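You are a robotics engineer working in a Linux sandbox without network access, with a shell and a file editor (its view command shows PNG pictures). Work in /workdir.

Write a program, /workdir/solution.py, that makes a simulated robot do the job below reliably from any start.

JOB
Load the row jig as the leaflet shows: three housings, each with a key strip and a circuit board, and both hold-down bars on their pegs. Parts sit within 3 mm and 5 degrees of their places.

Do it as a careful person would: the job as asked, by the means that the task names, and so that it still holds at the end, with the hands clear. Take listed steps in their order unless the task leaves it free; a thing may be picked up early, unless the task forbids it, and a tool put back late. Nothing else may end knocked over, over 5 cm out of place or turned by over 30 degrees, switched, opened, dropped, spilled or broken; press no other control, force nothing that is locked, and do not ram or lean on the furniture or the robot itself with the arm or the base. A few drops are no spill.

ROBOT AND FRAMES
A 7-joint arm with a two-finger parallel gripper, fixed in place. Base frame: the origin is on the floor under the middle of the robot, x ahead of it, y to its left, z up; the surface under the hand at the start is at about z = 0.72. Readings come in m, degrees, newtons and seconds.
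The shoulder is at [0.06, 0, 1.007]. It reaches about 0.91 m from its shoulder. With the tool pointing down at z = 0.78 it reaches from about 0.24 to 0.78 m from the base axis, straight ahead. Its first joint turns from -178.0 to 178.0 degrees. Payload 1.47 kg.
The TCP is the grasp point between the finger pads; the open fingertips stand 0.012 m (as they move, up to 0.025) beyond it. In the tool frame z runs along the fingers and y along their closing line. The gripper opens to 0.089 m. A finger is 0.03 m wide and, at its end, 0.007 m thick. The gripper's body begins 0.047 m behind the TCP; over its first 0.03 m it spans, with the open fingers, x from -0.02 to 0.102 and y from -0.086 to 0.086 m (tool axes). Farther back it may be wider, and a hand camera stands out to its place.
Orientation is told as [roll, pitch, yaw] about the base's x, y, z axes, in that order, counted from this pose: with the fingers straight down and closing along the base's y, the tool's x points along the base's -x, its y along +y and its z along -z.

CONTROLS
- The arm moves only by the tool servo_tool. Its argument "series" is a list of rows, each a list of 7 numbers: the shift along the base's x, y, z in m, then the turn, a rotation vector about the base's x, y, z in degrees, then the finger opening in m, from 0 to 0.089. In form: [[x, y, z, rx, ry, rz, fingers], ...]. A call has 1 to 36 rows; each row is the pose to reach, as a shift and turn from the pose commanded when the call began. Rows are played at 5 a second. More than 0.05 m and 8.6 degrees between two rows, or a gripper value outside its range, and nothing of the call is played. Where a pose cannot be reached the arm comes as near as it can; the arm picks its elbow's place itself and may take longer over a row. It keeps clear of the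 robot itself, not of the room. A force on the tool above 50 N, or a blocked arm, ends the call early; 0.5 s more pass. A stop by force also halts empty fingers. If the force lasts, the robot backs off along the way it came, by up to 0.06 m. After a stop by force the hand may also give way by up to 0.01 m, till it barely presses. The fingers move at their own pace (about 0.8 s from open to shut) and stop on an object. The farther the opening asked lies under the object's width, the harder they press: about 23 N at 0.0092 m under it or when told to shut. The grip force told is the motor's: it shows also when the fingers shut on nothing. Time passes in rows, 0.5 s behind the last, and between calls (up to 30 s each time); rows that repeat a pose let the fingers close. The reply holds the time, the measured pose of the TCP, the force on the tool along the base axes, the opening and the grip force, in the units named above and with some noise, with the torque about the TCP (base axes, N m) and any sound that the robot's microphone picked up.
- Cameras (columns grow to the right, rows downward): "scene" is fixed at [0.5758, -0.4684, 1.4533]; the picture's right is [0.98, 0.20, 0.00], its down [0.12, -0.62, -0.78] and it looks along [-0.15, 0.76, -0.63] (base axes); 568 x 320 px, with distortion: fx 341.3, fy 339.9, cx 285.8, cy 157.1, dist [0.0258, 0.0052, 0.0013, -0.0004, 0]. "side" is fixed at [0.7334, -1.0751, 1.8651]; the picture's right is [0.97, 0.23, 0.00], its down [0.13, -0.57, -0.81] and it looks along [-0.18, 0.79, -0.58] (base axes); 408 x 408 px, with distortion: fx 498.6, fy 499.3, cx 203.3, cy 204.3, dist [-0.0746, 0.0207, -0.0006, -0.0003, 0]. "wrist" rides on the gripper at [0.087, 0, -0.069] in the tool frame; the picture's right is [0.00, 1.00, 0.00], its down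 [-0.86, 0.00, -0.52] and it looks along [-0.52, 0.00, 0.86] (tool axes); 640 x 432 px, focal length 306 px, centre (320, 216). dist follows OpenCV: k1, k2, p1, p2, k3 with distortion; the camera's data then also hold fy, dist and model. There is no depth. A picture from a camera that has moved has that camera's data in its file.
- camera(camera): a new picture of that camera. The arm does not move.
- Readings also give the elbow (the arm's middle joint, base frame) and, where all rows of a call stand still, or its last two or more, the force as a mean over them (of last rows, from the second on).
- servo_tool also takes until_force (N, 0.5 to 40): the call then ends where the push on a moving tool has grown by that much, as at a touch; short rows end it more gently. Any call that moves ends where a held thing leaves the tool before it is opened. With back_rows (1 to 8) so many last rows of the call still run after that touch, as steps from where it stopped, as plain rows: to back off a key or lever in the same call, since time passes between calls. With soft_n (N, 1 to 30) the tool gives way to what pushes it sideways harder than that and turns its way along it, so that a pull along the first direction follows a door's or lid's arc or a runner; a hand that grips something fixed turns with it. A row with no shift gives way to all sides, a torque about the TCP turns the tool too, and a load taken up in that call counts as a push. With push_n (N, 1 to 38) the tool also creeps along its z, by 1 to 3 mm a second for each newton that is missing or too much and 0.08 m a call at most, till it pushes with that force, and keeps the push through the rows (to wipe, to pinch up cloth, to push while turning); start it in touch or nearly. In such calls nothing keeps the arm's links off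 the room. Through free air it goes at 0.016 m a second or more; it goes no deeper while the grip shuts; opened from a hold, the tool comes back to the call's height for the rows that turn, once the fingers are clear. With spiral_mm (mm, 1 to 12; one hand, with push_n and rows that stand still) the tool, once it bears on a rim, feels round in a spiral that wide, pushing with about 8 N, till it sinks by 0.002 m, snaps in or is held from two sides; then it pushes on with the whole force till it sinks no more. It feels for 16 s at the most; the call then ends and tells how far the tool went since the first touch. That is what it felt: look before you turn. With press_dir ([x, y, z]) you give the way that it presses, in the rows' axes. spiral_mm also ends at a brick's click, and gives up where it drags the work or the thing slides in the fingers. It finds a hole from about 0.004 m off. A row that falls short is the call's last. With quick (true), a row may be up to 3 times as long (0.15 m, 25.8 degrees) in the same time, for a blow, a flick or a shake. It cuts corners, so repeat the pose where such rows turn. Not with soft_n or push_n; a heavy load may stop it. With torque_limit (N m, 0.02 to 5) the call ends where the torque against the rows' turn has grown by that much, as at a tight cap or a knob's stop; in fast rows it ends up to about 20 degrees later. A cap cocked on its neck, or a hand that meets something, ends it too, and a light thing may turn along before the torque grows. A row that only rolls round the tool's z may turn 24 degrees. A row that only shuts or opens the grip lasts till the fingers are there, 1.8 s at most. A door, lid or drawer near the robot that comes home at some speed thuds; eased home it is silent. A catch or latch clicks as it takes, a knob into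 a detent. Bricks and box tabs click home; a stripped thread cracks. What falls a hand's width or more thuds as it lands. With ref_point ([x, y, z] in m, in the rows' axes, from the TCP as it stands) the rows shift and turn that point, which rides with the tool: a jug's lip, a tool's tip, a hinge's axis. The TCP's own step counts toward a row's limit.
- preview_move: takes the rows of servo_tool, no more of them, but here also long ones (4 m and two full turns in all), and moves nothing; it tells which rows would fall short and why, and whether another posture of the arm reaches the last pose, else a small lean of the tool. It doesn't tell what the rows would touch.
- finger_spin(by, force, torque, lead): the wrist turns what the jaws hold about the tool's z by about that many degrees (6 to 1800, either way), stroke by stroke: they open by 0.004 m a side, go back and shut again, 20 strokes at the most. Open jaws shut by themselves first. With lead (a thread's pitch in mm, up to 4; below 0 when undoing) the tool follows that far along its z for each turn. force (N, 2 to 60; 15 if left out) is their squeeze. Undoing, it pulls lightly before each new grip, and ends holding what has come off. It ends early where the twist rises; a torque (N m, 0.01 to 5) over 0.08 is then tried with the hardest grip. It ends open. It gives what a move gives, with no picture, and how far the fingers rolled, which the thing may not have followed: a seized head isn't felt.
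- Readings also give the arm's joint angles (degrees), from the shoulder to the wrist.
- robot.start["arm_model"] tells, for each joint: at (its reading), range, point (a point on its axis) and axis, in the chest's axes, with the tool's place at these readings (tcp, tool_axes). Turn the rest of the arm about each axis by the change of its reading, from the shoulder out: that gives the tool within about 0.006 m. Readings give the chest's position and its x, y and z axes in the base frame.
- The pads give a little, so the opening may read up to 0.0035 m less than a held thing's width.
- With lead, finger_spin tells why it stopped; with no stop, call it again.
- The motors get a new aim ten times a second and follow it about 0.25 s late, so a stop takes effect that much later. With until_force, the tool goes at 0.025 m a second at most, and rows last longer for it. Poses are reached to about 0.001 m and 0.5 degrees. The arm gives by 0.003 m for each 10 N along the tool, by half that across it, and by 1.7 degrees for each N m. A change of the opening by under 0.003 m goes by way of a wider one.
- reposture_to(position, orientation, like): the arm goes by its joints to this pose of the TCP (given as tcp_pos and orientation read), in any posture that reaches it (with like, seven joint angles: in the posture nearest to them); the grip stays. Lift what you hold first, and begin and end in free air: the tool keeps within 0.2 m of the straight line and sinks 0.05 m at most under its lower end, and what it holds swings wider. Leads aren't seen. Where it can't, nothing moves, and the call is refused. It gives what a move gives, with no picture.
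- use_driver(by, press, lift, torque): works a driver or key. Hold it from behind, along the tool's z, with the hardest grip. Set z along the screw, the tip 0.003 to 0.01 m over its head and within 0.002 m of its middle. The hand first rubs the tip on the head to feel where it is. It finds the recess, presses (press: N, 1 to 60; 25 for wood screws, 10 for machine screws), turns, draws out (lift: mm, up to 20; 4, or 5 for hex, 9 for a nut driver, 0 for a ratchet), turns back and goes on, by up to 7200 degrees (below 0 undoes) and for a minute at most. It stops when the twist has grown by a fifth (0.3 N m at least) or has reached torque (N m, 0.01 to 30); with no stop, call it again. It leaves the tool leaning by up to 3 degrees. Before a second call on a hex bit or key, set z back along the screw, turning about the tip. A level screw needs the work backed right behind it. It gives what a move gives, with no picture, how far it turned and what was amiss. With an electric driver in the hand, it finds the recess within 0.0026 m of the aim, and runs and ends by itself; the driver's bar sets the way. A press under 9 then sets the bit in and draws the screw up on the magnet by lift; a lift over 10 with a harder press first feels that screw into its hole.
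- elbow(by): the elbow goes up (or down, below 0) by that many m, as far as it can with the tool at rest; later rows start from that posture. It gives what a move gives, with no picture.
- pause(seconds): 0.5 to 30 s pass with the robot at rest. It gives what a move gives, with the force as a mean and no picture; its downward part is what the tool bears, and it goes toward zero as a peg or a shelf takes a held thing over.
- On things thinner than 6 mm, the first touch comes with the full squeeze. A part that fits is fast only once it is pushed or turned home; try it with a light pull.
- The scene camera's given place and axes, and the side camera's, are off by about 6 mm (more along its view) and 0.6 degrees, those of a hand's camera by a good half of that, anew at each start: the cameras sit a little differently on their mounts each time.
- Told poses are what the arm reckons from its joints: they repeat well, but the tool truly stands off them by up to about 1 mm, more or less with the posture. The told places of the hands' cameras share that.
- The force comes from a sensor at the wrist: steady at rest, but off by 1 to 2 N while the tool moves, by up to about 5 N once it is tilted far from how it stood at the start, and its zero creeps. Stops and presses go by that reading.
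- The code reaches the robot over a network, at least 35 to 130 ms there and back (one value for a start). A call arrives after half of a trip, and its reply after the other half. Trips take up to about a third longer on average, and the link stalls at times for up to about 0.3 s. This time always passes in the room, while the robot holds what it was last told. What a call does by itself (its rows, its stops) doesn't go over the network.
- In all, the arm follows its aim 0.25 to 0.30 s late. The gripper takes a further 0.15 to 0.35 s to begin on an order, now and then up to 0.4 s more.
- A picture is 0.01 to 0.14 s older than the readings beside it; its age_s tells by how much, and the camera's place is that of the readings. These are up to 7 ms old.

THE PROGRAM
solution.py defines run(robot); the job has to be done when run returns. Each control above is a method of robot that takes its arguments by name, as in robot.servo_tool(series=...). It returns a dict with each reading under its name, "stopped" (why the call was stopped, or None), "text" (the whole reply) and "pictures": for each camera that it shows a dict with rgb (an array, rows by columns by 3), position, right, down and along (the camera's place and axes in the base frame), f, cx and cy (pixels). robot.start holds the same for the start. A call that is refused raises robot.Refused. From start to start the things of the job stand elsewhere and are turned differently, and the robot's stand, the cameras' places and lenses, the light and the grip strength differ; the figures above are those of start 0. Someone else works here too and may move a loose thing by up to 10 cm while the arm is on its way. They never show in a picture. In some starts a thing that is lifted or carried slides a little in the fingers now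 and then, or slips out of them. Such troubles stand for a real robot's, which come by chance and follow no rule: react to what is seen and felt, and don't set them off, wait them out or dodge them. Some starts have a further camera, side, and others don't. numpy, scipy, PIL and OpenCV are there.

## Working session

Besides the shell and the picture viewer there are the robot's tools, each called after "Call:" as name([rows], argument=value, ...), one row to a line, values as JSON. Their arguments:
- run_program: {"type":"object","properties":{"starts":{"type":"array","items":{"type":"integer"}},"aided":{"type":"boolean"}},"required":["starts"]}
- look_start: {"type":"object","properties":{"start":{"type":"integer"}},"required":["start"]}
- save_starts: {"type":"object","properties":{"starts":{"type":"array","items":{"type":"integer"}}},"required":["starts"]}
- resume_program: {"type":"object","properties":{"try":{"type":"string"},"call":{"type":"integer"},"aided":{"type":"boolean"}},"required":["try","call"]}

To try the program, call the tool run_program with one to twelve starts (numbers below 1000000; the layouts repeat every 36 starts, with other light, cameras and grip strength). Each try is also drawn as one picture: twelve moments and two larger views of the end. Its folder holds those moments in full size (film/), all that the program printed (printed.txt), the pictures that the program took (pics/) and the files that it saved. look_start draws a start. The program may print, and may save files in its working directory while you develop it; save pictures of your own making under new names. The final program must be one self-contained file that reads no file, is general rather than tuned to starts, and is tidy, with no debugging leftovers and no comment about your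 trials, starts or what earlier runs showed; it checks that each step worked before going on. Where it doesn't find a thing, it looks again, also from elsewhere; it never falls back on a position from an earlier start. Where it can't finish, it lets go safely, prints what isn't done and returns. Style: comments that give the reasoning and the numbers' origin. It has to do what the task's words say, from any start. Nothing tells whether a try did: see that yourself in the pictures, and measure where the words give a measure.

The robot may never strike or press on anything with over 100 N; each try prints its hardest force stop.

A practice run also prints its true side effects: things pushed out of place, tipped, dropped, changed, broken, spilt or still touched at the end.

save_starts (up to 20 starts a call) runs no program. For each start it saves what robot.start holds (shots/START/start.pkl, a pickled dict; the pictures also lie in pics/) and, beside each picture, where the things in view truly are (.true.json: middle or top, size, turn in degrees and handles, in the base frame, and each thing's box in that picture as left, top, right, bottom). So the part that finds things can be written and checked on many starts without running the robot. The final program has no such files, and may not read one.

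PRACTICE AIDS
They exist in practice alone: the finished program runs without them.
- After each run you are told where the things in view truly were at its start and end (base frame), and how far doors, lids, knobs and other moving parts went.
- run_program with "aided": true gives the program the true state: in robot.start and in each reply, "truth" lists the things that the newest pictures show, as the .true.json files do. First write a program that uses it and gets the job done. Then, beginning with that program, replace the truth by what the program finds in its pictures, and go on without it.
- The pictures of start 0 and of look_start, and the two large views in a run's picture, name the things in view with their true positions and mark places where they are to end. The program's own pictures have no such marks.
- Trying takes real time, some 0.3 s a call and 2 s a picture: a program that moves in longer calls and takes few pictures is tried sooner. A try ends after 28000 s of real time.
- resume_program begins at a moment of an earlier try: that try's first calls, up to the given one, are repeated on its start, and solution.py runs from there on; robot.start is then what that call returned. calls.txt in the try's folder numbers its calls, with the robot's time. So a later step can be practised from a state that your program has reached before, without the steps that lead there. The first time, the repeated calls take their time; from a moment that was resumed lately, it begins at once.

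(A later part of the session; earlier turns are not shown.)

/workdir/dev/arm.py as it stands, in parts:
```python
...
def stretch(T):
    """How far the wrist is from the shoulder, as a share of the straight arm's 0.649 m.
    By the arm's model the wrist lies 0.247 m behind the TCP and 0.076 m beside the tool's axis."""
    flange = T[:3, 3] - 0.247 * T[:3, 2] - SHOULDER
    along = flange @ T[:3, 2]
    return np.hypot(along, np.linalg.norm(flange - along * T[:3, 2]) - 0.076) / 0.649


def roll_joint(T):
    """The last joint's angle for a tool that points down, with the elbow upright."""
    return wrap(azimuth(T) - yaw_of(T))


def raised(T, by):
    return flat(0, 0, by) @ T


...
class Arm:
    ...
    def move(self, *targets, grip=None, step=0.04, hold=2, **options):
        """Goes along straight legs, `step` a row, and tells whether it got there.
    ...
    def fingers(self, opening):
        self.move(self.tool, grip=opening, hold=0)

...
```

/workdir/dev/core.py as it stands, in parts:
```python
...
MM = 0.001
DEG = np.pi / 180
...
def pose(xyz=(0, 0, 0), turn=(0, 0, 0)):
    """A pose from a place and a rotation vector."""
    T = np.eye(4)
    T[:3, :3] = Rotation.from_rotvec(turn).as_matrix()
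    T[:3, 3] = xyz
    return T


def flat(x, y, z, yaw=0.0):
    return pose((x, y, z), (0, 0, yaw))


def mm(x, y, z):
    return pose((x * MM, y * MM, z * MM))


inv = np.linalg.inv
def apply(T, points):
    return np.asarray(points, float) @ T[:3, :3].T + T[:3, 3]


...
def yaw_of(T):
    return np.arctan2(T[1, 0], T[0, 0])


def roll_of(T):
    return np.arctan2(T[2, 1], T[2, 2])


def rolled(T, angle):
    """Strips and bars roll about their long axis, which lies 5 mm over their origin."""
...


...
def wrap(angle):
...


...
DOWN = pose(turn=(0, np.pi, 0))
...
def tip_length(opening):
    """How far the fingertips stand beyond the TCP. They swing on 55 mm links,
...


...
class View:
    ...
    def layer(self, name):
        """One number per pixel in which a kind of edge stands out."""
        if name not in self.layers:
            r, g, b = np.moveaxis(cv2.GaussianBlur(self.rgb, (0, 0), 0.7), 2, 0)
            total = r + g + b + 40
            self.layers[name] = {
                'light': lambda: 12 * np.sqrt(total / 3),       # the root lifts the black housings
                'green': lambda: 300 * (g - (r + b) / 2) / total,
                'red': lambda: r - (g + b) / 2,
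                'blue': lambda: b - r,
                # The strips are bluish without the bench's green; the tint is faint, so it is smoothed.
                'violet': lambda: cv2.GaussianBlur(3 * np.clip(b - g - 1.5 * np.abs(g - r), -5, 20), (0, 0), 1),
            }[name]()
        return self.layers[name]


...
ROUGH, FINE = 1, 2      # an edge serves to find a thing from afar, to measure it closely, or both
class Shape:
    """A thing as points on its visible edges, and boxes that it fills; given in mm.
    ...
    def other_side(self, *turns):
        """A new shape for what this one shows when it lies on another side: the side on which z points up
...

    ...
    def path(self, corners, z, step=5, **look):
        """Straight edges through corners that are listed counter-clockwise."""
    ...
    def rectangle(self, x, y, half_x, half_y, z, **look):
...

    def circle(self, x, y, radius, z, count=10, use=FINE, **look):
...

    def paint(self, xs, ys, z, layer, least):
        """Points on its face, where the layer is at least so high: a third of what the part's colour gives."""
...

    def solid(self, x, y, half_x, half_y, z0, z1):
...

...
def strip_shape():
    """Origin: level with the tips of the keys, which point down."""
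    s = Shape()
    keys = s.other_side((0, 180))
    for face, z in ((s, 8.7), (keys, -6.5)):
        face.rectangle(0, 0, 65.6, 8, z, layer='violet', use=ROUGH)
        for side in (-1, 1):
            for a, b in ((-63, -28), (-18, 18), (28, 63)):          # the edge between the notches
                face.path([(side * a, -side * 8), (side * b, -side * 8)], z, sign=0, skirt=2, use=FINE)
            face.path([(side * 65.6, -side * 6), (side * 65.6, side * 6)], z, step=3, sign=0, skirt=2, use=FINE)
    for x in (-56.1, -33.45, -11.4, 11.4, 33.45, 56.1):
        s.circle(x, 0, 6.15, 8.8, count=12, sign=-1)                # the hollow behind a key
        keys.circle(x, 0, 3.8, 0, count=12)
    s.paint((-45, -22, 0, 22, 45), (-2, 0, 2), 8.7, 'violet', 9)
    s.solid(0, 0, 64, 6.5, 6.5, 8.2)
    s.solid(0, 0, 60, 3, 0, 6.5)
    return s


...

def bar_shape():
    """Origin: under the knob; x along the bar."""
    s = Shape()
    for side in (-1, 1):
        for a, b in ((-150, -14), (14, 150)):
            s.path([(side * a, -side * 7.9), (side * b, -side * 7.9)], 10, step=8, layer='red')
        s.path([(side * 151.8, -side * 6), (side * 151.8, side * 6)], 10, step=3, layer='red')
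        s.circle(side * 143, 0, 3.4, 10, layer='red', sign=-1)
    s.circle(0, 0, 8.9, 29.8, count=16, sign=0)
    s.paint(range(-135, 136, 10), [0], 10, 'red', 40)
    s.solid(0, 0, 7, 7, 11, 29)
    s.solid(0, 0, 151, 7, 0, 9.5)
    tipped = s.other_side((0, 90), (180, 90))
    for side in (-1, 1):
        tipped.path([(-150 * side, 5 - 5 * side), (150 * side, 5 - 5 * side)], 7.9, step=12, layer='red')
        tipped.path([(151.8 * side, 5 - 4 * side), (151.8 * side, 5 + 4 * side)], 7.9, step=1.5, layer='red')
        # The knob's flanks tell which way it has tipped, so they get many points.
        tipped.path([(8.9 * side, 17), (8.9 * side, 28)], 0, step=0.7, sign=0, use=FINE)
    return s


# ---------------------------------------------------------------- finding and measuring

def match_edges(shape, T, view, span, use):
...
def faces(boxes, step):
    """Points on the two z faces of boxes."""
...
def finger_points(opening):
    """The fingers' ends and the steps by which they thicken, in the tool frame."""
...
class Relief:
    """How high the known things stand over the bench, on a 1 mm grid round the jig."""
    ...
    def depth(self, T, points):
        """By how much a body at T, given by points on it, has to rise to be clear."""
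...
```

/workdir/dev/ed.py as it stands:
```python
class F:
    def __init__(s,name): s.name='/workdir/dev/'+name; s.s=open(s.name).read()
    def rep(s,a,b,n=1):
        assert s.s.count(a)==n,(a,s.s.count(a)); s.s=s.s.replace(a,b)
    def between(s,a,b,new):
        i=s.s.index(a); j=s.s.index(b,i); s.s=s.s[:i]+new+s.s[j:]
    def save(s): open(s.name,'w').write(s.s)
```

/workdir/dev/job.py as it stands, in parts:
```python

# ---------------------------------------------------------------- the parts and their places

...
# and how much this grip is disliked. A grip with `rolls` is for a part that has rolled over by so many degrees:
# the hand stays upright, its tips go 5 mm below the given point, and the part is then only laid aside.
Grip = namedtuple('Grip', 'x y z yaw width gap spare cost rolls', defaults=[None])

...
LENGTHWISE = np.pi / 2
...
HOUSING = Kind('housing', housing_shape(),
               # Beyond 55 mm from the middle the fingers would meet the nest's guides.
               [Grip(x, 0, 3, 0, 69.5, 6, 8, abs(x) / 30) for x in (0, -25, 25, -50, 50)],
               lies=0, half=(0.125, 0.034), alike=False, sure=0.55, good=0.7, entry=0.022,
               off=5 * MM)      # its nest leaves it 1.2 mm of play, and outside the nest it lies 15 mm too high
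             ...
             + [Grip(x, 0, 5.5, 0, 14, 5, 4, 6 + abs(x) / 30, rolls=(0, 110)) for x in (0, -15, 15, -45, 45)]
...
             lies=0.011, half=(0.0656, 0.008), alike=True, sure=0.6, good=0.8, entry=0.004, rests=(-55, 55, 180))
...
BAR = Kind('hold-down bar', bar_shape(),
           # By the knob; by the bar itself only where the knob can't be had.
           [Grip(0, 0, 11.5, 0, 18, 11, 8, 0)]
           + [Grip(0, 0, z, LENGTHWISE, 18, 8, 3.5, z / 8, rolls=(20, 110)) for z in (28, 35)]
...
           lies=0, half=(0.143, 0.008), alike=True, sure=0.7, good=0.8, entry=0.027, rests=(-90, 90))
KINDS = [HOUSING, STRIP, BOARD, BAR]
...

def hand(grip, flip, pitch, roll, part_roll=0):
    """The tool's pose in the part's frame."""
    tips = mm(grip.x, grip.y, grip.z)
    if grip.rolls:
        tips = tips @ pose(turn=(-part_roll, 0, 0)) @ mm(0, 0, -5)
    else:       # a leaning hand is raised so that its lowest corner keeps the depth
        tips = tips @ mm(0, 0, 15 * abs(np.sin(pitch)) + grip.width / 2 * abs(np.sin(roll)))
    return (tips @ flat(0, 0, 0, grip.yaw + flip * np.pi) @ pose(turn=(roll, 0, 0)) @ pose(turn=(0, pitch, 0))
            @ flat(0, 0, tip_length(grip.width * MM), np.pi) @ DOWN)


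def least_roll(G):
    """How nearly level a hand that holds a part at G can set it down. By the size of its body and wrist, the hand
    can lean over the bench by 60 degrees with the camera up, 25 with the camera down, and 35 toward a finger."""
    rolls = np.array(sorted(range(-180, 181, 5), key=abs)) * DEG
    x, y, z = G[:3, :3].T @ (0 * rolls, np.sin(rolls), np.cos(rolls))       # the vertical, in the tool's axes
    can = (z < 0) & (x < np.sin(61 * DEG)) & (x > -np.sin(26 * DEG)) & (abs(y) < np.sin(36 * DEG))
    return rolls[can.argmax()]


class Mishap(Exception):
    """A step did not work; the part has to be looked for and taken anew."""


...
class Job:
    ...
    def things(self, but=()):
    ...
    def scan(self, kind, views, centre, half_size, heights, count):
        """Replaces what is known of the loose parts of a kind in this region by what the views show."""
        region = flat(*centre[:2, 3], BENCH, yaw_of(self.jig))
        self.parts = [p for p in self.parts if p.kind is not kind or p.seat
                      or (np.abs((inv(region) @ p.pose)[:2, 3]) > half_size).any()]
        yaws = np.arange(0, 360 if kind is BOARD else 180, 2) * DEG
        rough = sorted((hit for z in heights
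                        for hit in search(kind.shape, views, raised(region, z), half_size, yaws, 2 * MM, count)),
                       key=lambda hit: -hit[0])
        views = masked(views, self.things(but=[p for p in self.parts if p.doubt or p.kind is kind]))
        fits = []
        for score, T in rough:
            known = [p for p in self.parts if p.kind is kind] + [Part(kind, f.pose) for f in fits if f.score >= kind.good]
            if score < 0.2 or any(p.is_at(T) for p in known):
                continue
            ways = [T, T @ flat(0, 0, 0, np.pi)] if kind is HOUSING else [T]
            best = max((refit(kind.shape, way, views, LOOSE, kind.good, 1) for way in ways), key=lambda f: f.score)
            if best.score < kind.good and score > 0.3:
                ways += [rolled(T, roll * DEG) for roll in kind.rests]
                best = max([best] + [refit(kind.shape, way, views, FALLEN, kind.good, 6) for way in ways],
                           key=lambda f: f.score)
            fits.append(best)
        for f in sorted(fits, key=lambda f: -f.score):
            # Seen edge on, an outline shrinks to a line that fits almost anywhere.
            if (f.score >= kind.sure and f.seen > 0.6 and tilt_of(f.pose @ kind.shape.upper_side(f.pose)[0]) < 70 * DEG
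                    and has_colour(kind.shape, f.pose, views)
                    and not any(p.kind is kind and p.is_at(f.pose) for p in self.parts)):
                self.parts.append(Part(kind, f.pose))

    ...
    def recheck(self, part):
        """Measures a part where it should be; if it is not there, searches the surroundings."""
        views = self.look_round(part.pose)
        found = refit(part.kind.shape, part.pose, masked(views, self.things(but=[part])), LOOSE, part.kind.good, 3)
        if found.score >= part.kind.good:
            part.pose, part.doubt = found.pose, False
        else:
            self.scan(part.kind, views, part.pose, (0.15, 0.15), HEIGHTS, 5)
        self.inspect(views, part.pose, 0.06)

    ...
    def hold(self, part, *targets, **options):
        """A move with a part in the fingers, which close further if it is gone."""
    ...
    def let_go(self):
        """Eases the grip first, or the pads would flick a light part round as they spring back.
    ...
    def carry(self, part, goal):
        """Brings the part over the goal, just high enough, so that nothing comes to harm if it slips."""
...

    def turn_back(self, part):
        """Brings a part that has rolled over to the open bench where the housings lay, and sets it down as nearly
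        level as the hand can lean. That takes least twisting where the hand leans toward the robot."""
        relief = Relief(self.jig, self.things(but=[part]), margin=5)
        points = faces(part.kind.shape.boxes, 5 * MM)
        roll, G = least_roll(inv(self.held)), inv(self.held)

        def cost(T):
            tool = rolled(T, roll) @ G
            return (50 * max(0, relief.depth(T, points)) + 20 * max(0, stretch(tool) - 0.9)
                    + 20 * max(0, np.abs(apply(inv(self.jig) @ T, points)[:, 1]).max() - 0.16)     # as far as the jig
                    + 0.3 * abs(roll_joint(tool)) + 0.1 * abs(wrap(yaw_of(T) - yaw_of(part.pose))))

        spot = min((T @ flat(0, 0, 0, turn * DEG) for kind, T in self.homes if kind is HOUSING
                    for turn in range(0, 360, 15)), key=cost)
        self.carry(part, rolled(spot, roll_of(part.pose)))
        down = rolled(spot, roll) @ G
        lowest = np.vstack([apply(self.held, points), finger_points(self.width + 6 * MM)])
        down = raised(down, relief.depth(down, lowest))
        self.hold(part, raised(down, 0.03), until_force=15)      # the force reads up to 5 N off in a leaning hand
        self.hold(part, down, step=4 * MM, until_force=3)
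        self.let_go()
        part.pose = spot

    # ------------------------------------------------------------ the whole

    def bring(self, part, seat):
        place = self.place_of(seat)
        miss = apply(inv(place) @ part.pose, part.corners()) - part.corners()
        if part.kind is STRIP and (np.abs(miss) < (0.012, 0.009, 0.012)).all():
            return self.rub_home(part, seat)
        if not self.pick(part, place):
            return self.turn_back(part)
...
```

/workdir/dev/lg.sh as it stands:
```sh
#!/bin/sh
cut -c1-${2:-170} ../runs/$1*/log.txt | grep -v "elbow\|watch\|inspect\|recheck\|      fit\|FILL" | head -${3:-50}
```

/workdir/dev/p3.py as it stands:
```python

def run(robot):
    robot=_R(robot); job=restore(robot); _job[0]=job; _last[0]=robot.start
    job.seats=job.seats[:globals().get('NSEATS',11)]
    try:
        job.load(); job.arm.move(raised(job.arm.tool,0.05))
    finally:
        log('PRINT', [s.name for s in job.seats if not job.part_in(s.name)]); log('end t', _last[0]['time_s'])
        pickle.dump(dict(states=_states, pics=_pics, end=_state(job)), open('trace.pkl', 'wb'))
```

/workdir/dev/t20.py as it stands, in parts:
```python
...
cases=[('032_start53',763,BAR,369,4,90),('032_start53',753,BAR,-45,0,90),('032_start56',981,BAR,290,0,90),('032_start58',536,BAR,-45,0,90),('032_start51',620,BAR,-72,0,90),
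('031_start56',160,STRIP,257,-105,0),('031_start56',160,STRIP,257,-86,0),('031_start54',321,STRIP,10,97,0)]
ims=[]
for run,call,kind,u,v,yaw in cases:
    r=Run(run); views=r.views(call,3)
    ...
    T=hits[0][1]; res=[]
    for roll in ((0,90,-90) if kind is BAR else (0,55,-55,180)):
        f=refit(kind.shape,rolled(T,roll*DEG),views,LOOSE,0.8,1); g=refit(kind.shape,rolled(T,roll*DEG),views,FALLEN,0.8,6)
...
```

```bash
cd /workdir/dev; python3 - <<'E'
from ed import F
f=F('core.py')
f.rep('''                # The strips are bluish without the bench's green; the tint is faint, so it is smoothed.
                'violet': lambda: cv2.GaussianBlur(3 * np.clip(b - g - 1.5 * np.abs(g - r), -5, 20), (0, 0), 1),
''','''                # The strips are dark, and bluish without the bench's green; the tint is faint, so it is smoothed.
                'violet': lambda: cv2.GaussianBlur(
                    3 * np.clip(b - g - 1.5 * np.abs(g - r), -5, np.float32(20) * (total < 420)), (0, 0), 1),
''')
f.between("    for face, z in ((s, 8.7)","    for x in (-56.1",'''    for face, z, mat in ((s, 8.7, 2), (keys, -5.4, 3)):
        face.rectangle(0, 0, 65.6, 8, z, layer='violet', use=ROUGH)
        for side in (-1, 1):
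            for a, b in ((-63, -28), (-18, 18), (28, 63)):          # the edge between the notches
                face.path([(side * a, -side * 8), (side * b, -side * 8)], z, sign=0, skirt=mat, use=FINE)
            face.path([(side * 65.6, -side * 6), (side * 65.6, side * 6)], z, step=3, sign=0, skirt=mat, use=FINE)
''')
f.rep("keys.circle(x, 0, 3.8, 0, count=12)","keys.circle(x, 0, 4.2, 0, count=12)")
f.between("def bar_shape","# ------------------------------------------------",'''def bar_shape():
    """Origin: under the knob; x along the bar."""
    s = Shape()
    under, tipped = s.other_side((0, 180)), s.other_side((0, 90), (180, 90))
    for side in (-1, 1):
        for face, z in ((s, 10), (under, 0)):
            for a, b in ((-150, -14), (14, 150)):
                face.path([(side * a, -side * 7.9), (side * b, -side * 7.9)], z, step=8, layer='red')
            face.path([(side * 151.8, -side * 6), (side * 151.8, side * 6)], z, step=3, layer='red')
            face.circle(side * 143, 0, 3.4, z, layer='red', sign=-1)
        tipped.path([(-150 * side, 5 - 5 * side), (150 * side, 5 - 5 * side)], 7.9, step=12, layer='red')
        tipped.path([(151.8 * side, 5 - 4 * side), (151.8 * side, 5 + 4 * side)], 7.9, step=1.5, layer='red')
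        # Only the knob, or its absence, tells which way up the bar is; so these edges get many points.
        tipped.path([(8.9 * side, 17), (8.9 * side, 28)], 0, step=0.7, sign=0, use=FINE)
        under.path([(-7 * side, -7.9 * side), (7 * side, -7.9 * side)], 0, step=0.7, layer='red', use=FINE)
    s.circle(0, 0, 8.9, 29.8, count=16, sign=0)
    s.paint(range(-135, 136, 10), [0], 10, 'red', 40)
    s.solid(0, 0, 7, 7, 11, 29)
    s.solid(0, 0, 151, 7, 0, 9.5)
    return s


''')
f.save()
f=F('job.py')
f.rep('''# the hand stays upright, its tips go 5 mm below the given point, and the part is then only laid aside.
Grip = namedtuple('Grip', 'x y z yaw width gap spare cost rolls', defaults=[None])''','''# the hand stays upright, with its tips 5 mm below the given point and `off` from it along the tool's x.
Grip = namedtuple('Grip', 'x y z yaw width gap spare cost rolls off', defaults=[None, 0])''')
f.rep("+ [Grip(0, 0, -2, LENGTHWISE, 31, 3, 1.5, 0, rolls=(110, 180))],      # by the two middle keys",
"""# By the two middle keys, with the corner of a leaning finger.
             + [Grip(0, 0, -1, LENGTHWISE, 31, 3, 1.5, 0, rolls=(110, 180), off=-10)],""")
f.rep("+ [Grip(x, 0, 5, 0, 14, 7, 5, 7, rolls=(0, 180)) for x in (-44, 44)],","+ [Grip(x, 0, 5, 0, 14, 7, 5, 8, rolls=(0, 110)) for x in (-44, 44)]\n           + [Grip(0, 0, 5, 0, 14, 7, 5, 0, rolls=(110, 180))],")
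f.rep("rests=(-90, 90))","rests=(-90, 90, 180))")
f.between("def hand(","class Mishap",'''def hand(grip, flip, pitch, roll, part_roll=0):
    """The tool's pose in the part's frame."""
    turn = flat(0, 0, 0, grip.yaw + flip * np.pi) @ pose(turn=(roll, 0, 0)) @ pose(turn=(0, pitch, 0))
    if grip.rolls:
        tips = pose(turn=(-part_roll, 0, 0)) @ turn @ mm(grip.off, 0, -5)
    else:       # a leaning hand is raised so that its lowest corner keeps the depth
        tips = mm(0, 0, 15 * abs(np.sin(pitch)) + grip.width / 2 * abs(np.sin(roll))) @ turn
    return mm(grip.x, grip.y, grip.z) @ tips @ flat(0, 0, tip_length(grip.width * MM), np.pi) @ DOWN


def least_roll(G):
    """How nearly level a hand that holds a part at G can set it down. By the size of its body and wrist, the hand
    can lean over the bench by 60 degrees with the camera up, by 25 with the camera down, and hardly sideways."""
    rolls = np.array(sorted(range(-180, 181), key=abs)) * DEG
    x, y, z = G[:3, :3].T @ (0 * rolls, np.sin(rolls), np.cos(rolls))       # the vertical, in the tool's axes
    can = (z < 0) & (x < np.sin(60 * DEG)) & (x > -np.sin(25 * DEG)) & (abs(y) < np.sin(6 * DEG))
    return rolls[can.argmax()]


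''')
f.rep('''            if grip.rolls:
                cost += max(0, abs(least_roll(G)) - 30 * DEG) / (5 * DEG)   # from 30 degrees it falls upright
            else:
''','''            if grip.rolls and grip.yaw:
                cost += max(0, abs(least_roll(G)) - 35 * DEG) / (5 * DEG)   # from 35 degrees a bar falls upright
            if not grip.rolls:
''')
f.rep("            if best.score < kind.good and score > 0.3:\n","            # A bar looks much the same from below, so once a grip has failed every way up is tried.\n            if score > 0.3 and (best.score < kind.good or self.failed):\n")
f.rep("        if found.score >= part.kind.good:\n","        if found.score >= part.kind.good and not self.failed:\n")
f.between("    def turn_back","    # ------------------------------------------------------------ the whole",'''    def turn_back(self, part):
        """Brings a part that has rolled over to the open bench where the housings lay, and turns it toward upright.
        Held lengthwise, it is turned by leaning the hand. Held across, it is set down and brushed over."""
        arm, G = self.arm, inv(self.held)
        relief = Relief(self.jig, self.things(but=[part]), margin=30)
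        points, roll = faces(part.kind.shape.boxes, 5 * MM), least_roll(G)

        def cost(T):
            tool = rolled(T, roll) @ G
            return (50 * max(0, relief.depth(T, points)) + 20 * max(0, stretch(tool) - 0.9)
                    + 20 * max(0, np.abs(apply(inv(self.jig) @ T, points)[:, 1]).max() - 0.16)     # as far as the jig
                    + 0.3 * abs(roll_joint(tool)) + 0.1 * abs(wrap(yaw_of(T) - yaw_of(part.pose))))

        spot = min((T @ flat(0, 0, 0, turn * DEG) for kind, T in self.homes if kind is HOUSING
                    for turn in range(0, 360, 15)), key=cost)
        self.carry(part, rolled(spot, roll_of(part.pose)))
        down, bench = rolled(spot, roll) @ G, Relief(self.jig, [])
        down = raised(down, bench.depth(down, np.vstack([apply(self.held, points), finger_points(self.width)])))
        self.hold(part, raised(down, 0.03), until_force=15)     # in a leaning hand the force reads up to 5 N off
        self.hold(part, raised(down, 1 * MM), step=4 * MM, until_force=3)
        self.let_go()
        part.pose = spot
        if abs(G[0, 1]) < 0.5:
            # At 11.5 mm a finger passes over an upright part, but meets the upper edge of one that leans.
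            start = raised(down, bench.depth(down, finger_points(0.06)) + 11.5 * MM)
            arm.fingers(0.06)
            arm.move(start, pose(np.sign(roll) * 0.045 * spot[:3, 1]) @ start, step=6 * MM, until_force=5)
            arm.move(raised(arm.tool, 0.035), hold=0)

''')
f.save()
E
grep -n "self.failed" job.py; python3 - <<'E'
import re
s=open('/workdir/dev/t20.py').read().replace("(0,90,-90) if","(0,90,-90,180) if").replace("cases=[","cases=[('034_start51',141,BAR,-145,46,0),('034_start51',203,BAR,-315,-3,0),('033_start53',63,BAR,-326,-12,0),('033_start53',89,BAR,-93,0,0),('033_start53',147,BAR,93,0,0),").replace("for run,call,kind,u,v,yaw in cases:","for run,call,kind,u,v,yaw in cases[:5]+cases[9:10]:")
open('/workdir/dev/t23.py','w').write(s)
E
python3 t23.py
```

```text
126:        self.failed = []        # (grip, tool pose) of the attempts that failed since a part was last taken
233:            if score > 0.3 and (best.score < kind.good or self.failed):
265:        if found.score >= part.kind.good and not self.failed:
334:            for other, T in self.failed:
355:        self.failed.append((grip, above(0)))
380:        self.failed.clear()
034_start51 141 [(0.57, [-133.0, 50.0, 26.0, 8.0]), (0.55, [-135.0, 52.0, 14.0, 8.0])]
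    0 0.80 [-145.2   47.    30.7    1.1  -11.8    5.5] 0.80 [-145.2   47.    30.7    1.2  -11.8    5.5]
    90 0.37 [-141.7   49.2   33.9   90.7  -10.5    5.7] 0.51 [-134.6   55.5   35.3   87.1  -11.7    5.5]
    -90 0.32 [-140.8   38.8   33.   -91.7  -10.1    5. ] 0.45 [-139.8   36.7   34.  -108.4  -12.     5.5]
    180 0.97 [-147.3   46.6   40.6 -178.5  -11.8    5.5] 0.97 [-147.3   46.6   40.6 -178.3  -11.9    5.5]
034_start51 203 [(0.83, [-315.0, -3.0, 26.0, 118.0]), (0.83, [-311.0, -9.0, 14.0, 118.0])]
    0 0.86 [-314.7   -2.6   20.    -0.1    0.   118.1] 0.86 [-314.7   -2.7   20.    -0.1    0.   118.1]
    90 0.36 [-321.7   -6.3   22.2   89.4    0.   118.1] 0.36 [-321.6   -6.3   22.1   88.7    0.   118.1]
    -90 0.30 [-311.9   -2.4   32.9  -90.9    0.   118.1] 0.39 [-308.     1.    22.   -87.6    0.   118.1]
    180 1.00 [-314.7   -2.7   30.  -179.1    0.   118.1] 1.00 [-314.7   -2.7   30.  -179.     0.   118.1]
033_start53 63 [(0.89, [-326.0, -12.0, 2.0, 32.0]), (0.75, [-332.0, -14.0, 14.0, 32.0])]
    0 0.96 [-325.9  -12.3   -0.     0.     0.1   32.2] 0.96 [-326.   -12.4   -0.1    0.     0.1   32.2]
    90 0.36 [-330.2   -5.8    2.2   89.5   -0.1   32.2] 0.36 [-330.2   -5.9    2.2   88.9   -0.1   32.2]
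    -90 0.30 [-320.7  -18.2    2.4  -89.3    0.8   32.1] 0.43 [-319.1  -27.     7.  -167.1   -0.1   32.3]
    180 0.78 [-326.   -12.4    9.7 -178.1    0.    32.2] 0.81 [-315.8   -6.1    9.4 -176.5    0.    32.2]
033_start53 89 [(0.82, [-93.0, -8.0, 26.0, 90.0]), (0.76, [-93.0, 2.0, 38.0, 90.0])]
    0 0.67 [-93.4  -5.2  30.6   1.9   0.1  90.2] 0.90 [-93.1  -1.2  30.5  -0.2   0.1  90.2]
    90 0.26 [-95.7 -17.2  27.4  82.1  -4.   90.7] 0.45 [-97.3 -17.1  33.8  62.5   0.1  90.2]
    -90 0.41 [-90.8 -16.3  33.4 -91.6  -0.4  90.2] 0.51 [-87.4  -2.1  33.  -73.6   0.   90.2]
    180 0.80 [ -93.1  -13.5   40.6 -179.     0.    90.2] 0.80 [ -93.1  -13.5   40.7 -179.3    0.1   90.2]
033_start53 147 [(0.83, [95.0, -8.0, 26.0, 90.0]), (0.79, [93.0, -4.0, 38.0, 90.0])]
    0 0.66 [93.6 -6.4 30.5  1.4  0.1 89.9] 0.92 [93.9 -0.5 30.5 -0.1  0.1 89.9]
    90 0.43 [ 86.8 -14.7  33.1  84.   -0.2  90. ] 0.47 [85.8 -0.6 32.8 91.3  0.  89.9]
    -90 0.37 [101.7  -8.1  32.4 -89.7   0.1  89.9] 0.48 [100.3  -1.8  32.4 -79.1  -0.3  90. ]
    180 0.78 [  93.8  -12.6   40.4 -179.5    0.1   89.9] 0.78 [  93.8  -12.6   40.5 -179.4    0.1   89.9]
032_start51 620 [(0.83, [-68.0, 10.0, 26.0, 90.0]), (0.79, [-68.0, 2.0, 38.0, 90.0])]
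    0 0.86 [-72.    2.1  35.1  32.1  -0.1  89.5] 0.86 [-72.4   2.1  35.4  34.7  -0.1  89.5]
    90 0.30 [-72.2   1.7  26.6  90.7  -0.1  89.5] 0.49 [-77.9   1.9  42.  126.9  -0.2  89.5]
    -90 0.38 [-60.3   3.3  31.2 -87.8  -0.2  89.5] 0.44 [-64.6   2.3  32.7 -54.5   0.   89.5]
    180 1.00 [ -66.7    2.    43.5 -147.1   -0.1   89.5] 1.00 [ -66.7    2.    43.5 -145.2   -0.1   89.5]
```

```bash
cd /workdir/dev; python3 - <<'E'
from ed import F
f=F('core.py')
f.rep("under.path([(-7 * side, -7.9 * side), (7 * side, -7.9 * side)], 0, step=0.7","under.path([(-14 * side, -7.9 * side), (14 * side, -7.9 * side)], 0, step=0.7")
f.save()
E
python3 t23.py | grep "^    180\|^    0" | cut -c1-120; python3 state.py 031_start56 9999 > st.py; ./mk.sh trace.py st.py p3.py; echo "NSEATS=6" >> ../solution.py
```

```text
    0 0.80 [-145.2   47.    30.7    1.1  -11.8    5.5] 0.80 [-145.2   47.    30.7    1.2  -11.8    5.5]
    180 0.98 [-147.3   46.6   40.6 -178.5  -11.8    5.5] 0.98 [-147.3   46.6   40.6 -178.4  -11.8    5.5]
    0 0.86 [-314.7   -2.6   20.    -0.1    0.   118.1] 0.86 [-314.7   -2.7   20.    -0.1    0.   118.1]
    180 1.00 [-314.7   -2.7   30.  -179.     0.   118.1] 1.00 [-314.7   -2.7   30.  -178.9    0.   118.1]
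    0 0.96 [-325.9  -12.3   -0.     0.     0.1   32.2] 0.96 [-326.   -12.4   -0.1    0.     0.1   32.2]
    180 0.81 [-326.   -12.5    9.4 -177.2    0.    32.2] 0.80 [-326.   -12.5    9.4 -176.6    0.    32.2]
    0 0.67 [-93.4  -5.2  30.6   1.9   0.1  90.2] 0.90 [-93.1  -1.2  30.5  -0.2   0.1  90.2]
    180 0.75 [ -93.1  -13.5   40.7 -179.2    0.1   90.2] 0.78 [ -93.1   -1.3   40.5 -179.2    0.1   90.2]
    0 0.66 [93.6 -6.4 30.5  1.4  0.1 89.9] 0.92 [93.9 -0.5 30.5 -0.1  0.1 89.9]
    180 0.74 [  93.8  -12.6   40.4 -179.5    0.1   89.9] 0.78 [  93.8   -0.5   40.4 -179.4    0.1   89.9]
    0 0.86 [-72.    2.1  35.1  32.1  -0.1  89.5] 0.86 [-72.4   2.1  35.4  34.7  -0.1  89.5]
    180 1.00 [ -66.7    2.    43.5 -146.5   -0.1   89.5] 1.00 [ -66.7    2.    43.5 -145.    -0.1   89.5]
1435 ../solution.py
```

Call:
resume_program(try="031_start56", call=461)

```text
start 56: the program ran to its end; ended at 1516 s after 370 calls; force stops 0; side effects: none; picture: runs/037_start56/film.png
truly, at the start (base frame, m): control panel housing middle [0.327, 0.351, 0.735], turned -86.0 degrees; rubber key strip middle [0.525, -0.23, 0.735], turned -89.0 degrees; display circuit board middle [0.313, -0.231, 0.738], turned -91.0 degrees; control panel housing middle [0.446, 0.355, 0.735], turned -91.0 degrees; rubber key strip middle [0.559, -0.232, 0.735], turned -91.0 degrees; display circuit board middle [0.391, -0.231, 0.738], turned -89.0 degrees; control panel housing middle [0.559, 0.34, 0.735], turned -89.0 degrees; rubber key strip middle [0.592, -0.234, 0.735], turned -90.0 degrees; display circuit board middle [0.469, -0.231, 0.738], turned -91.0 degrees; hold-down bar middle [0.44, -0.366, 0.735], turned -98.0 degrees; hold-down bar middle [0.467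, -0.45, 0.735], turned -83.0 degrees; foam parts rest middle [0.44, -0.232, 0.727], turned -90.0 degrees
truly, at the end (base frame, m): control panel housing middle [0.343, 0.029, 0.745], turned -90.0 degrees; rubber key strip middle [0.453, 0.031, 0.737], turned -90.0 degrees; display circuit board middle [0.313, -0.231, 0.738], turned -91.0 degrees; control panel housing middle [0.432, 0.03, 0.745], turned -90.0 degrees; rubber key strip middle [0.452, 0.361, 0.724], turned -47.0 degrees; display circuit board middle [0.391, -0.231, 0.738], turned -89.0 degrees; control panel housing middle [0.519, 0.03, 0.745], turned -90.0 degrees; rubber key strip middle [0.365, 0.029, 0.737], turned -90.0 degrees; display circuit board middle [0.469, -0.231, 0.738], turned -91.0 degrees; hold-down bar middle [0.44, -0.366, 0.735], turned -98.0 degrees; hold-down bar middle [0.467, -0.45, 0.735], turned -83.0 degrees; leaflet middle [0.716, 0.097, 0.853], turned -90.0 degrees
truly, parts that move: mailer left inner wall turns from 90 (shut) to 0 (open) degrees: 0 at the start, 0 to 0 on the way, 0 at the end; mailer left wall top turns from 90 (shut) to 0 (open) degrees: 0 at the start, 0 to 0 on the way, 0 at the end
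```

```bash
cd /workdir/dev; ./lg.sh 037
```

```text
[0] sweep True
[25]   scan key strip cpu 30.4 ['(239.1 -105.5 24.3 179.3 -0.0 -0.4)']
[25]   grip (239.1 -105.5 24.3 179.3 -0.0 -0.4) (0, 0, -1) L (110, 180) 0.0 -0.9 -23.0 -180.0 29.4 90.0 short 0.0 stretch 0.580
[29]     STOP stopped in row 5: the force on the tool changed by as much as was aske F [-0.4, 0.0, 0.5] g 0.0369 J [-12.8, 17.5, -16.9, 132.6, -11.2, 57.4, -21.5]
[31]   TURN from 180 to -91 g 0.0316
[38]     turned (-325.4 14.7 -0.4 0.1 0.2 43.7) [56.0, 43.3, -15.1, 149.0, -4.3, -71.2, 11.0]
[43]     swing J [48.1, 17.0, -27.5, 85.2, -151.4, -73.1, 105.6]
[49]   scan key strip cpu 3.3 ['(-331.7 22.8 7.9 -177.2 -0.4 43.8)']
[49]   grip (-331.7 22.8 7.9 -177.2 -0.4 43.8) (0, 0, -1) L (110, 180) -0.0 1.6 -23.0 -180.0 22.9 90.0 short 0.0 stretch 0.841
[53]     STOP stopped in row 6: the force on the tool changed by as much as was aske F [-0.4, -0.3, 2.2] g 0.0372 J [43.5, 43.4, -0.7, 89.1, -0.5, 67.2, -0.5]
[55]   TURN from -177 to -98 g 0.0316
[61]     turned (-325.4 14.7 -0.4 0.1 0.2 43.7) [35.3, 41.6, 5.8, 149.4, -2.0, -70.0, -4.4]
[65]     swing J [41.0, 16.4, -18.3, 84.8, -154.2, -72.2, 107.2]
[71]   scan key strip cpu 3.3 ['(-330.9 21.5 8.4 -177.8 -0.4 44.6)']
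[71]   grip (-330.9 21.5 8.4 -177.8 -0.4 44.6) (0, 0, -1) L (110, 180) -0.0 1.8 -22.9 -180.0 22.3 90.0 short 0.0 stretch 0.839
[77]   TURN from -178 to -98 g 0.0316
[83]     turned (-325.4 14.7 -0.4 0.1 0.2 43.7) [34.7, 41.9, 6.8, 149.3, -1.2, -70.5, -5.5]
[87]     swing J [40.5, 16.2, -17.3, 84.9, -154.7, -72.1, 108.1]
[93]   scan key strip cpu 3.6 ['(-331.2 21.6 8.3 -177.8 -0.3 44.1)']
[93]   grip (-331.2 21.6 8.3 -177.8 -0.3 44.1) (0, 0, -1) L (110, 180) -0.0 1.8 -22.9 -180.0 22.3 90.0 short 0.0 stretch 0.840
[99]   TURN from -178 to -98 g 0.0316
[105]     turned (-325.4 14.7 -0.4 0.1 0.2 43.7) [35.1, 41.9, 6.3, 149.2, -1.3, -70.4, -5.1]
[109]     swing J [41.1, 16.2, -17.9, 84.9, -154.9, -72.1, 108.1]
[115]   scan key strip cpu 3.4 ['(-331.9 22.0 8.4 -177.7 -0.3 44.4)']
[115]   grip (-331.9 22.0 8.4 -177.7 -0.3 44.4) (0, 0, -1) L (110, 180) -0.0 1.8 -22.9 -180.0 22.3 90.0 short 0.0 stretch 0.841
[121]   TURN from -178 to -98 g 0.0316
[127]     turned (-325.4 14.7 -0.4 0.1 0.2 43.7) [35.4, 41.5, 6.3, 149.5, -0.9, -70.0, -5.1]
[131]     swing J [40.6, 16.4, -17.8, 84.7, -154.2, -72.4, 107.7]
[137]   scan key strip cpu 3.4 ['(-331.6 20.8 8.4 -177.3 -0.4 44.0)']
[137]   grip (-331.6 20.8 8.4 -177.3 -0.4 44.0) (0, 0, -1) L (110, 180) -0.0 1.7 -23.0 180.0 22.7 90.0 short 0.0 stretch 0.839
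[143]   TURN from -177 to -98 g 0.0316
[149]     turned (-325.4 14.7 -0.4 0.1 0.2 43.7) [36.6, 41.5, 5.2, 149.4, -0.9, -69.9, -4.4]
[153]     swing J [41.6, 16.3, -18.8, 85.0, -154.1, -72.3, 107.5]
[159]   scan key strip cpu 3.4 ['(-331.4 21.2 8.1 -177.3 -0.3 43.8)']
[159]   grip (-331.4 21.2 8.1 -177.3 -0.3 43.8) (0, 0, -1) L (110, 180) -0.0 1.7 -23.0 -180.0 22.7 90.0 short 0.0 stretch 0.839
[165]   TURN from -177 to -98 g 0.0316
[171]     turned (-325.4 14.7 -0.4 0.1 0.2 43.7) [40.1, 41.6, 1.2, 149.2, -2.2, -70.3, -1.3]
[175]     swing J [45.0, 16.6, -23.2, 85.1, -152.8, -72.7, 106.4]
[181]   scan key strip cpu 3.4 ['(-331.6 21.7 8.0 -177.4 -0.3 44.9)']
[181]   grip (-331.6 21.7 8.0 -177.4 -0.3 44.9) (0, 0, -1) L (110, 180) -0.0 1.7 -23.0 180.0 22.7 90.0 short 0.0 stretch 0.840
[187]   TURN from -177 to -98 g 0.0316
[193]     turned (-325.4 14.7 -0.4 0.1 0.2 43.7) [35.7, 41.6, 5.9, 149.3, -1.1, -70.0, -4.8]
[197]     swing J [41.1, 16.3, -18.2, 84.9, -154.4, -72.3, 107.7]
[203]   scan key strip cpu 3.3 ['(-331.7 21.2 8.2 -177.9 -0.4 44.1)']
[203]   grip (-331.7 21.2 8.2 -177.9 -0.4 44.1) (0, 0, -1) L (110, 180) -0.0 1.9 -22.9 180.0 22.1 90.0 short 0.0 stretch 0.840
[209]   TURN from -178 to -98 g 0.0316
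[212]     STOP stopped in row 10: the arm was blocked (forearm on something outside); F [-0.7, 0.7, -5.1] g 0.0316 J [35.7, 50.2, 5.7, 145.0, -1.5, -74.9, -5.7]
[215]     turned (-325.4 14.7 -0.4 0.1 0.2 43.7) [35.2, 42.0, 6.3, 149.3, -1.1, -71.0, -5.3]
[219]     swing J [41.2, 16.4, -18.2, 84.7, -154.4, -72.5, 107.6]
[225]   scan key strip cpu 3.1 ['(-330.9 21.4 8.4 -177.7 -0.3 44.2)']
```

```bash
cd /workdir/dev; ls; wc -l core.py arm.py job.py; cat mk.sh; cat lg.sh; cat summ.sh
```

```text
arm.py
arm_v2.py
arm_v3.py
ba.py
base.py
brief.py
cfg.py
core.py
core_meas.py
core_v1.py
core_v2.py
core_v3.py
data.pkl
dbg.py
drops.py
e.py
e1.py
e2.py
e3.py
ed.py
fk.py
geo.py
hous.pkl
inject.py
job.py
job_v1.py
job_v2.py
job_v3.py
lg.sh
lib.py
log.txt
m1.py
m2.py
meas.py
mk.sh
mkdata.py
mont.py
p1.py
p2.py
p3.py
pics.py
quiet.py
st.py
state.py
summ.sh
t1.py
t10.py
t11.py
t12.py
t13.py
t2.py
t20.py
t21.py
t22.py
t23.py
t3.py
t4.py
t5.py
t6.py
t7.py
t8.py
t9.py
trace.py
vw.py
x1.py
x1run.py
x2.py
x4.py
  538 core.py
  128 arm.py
  647 job.py
 1313 total
#!/bin/sh
cd /workdir/dev
cat core.py arm.py job.py "$@" > ../solution.py && python3 -m py_compile ../solution.py && wc -l ../solution.py
#!/bin/sh
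cut -c1-${2:-170} ../runs/$1*/log.txt | grep -v "elbow\|watch\|inspect\|recheck\|      fit\|FILL" | head -${3:-50}
#!/bin/sh
# summ.sh RUN: the eventful lines of each start
for d in /workdir/runs/$1_start*; do echo "== ${d##*/} $(tail -1 $d/log.txt)"; grep -E "LOST|INJ|RUB|PRINT|LAY|put False|sweep True|swing|watch False" $d/log.txt | cut -c1-${2:-110} | head -${3:-12}; done
```

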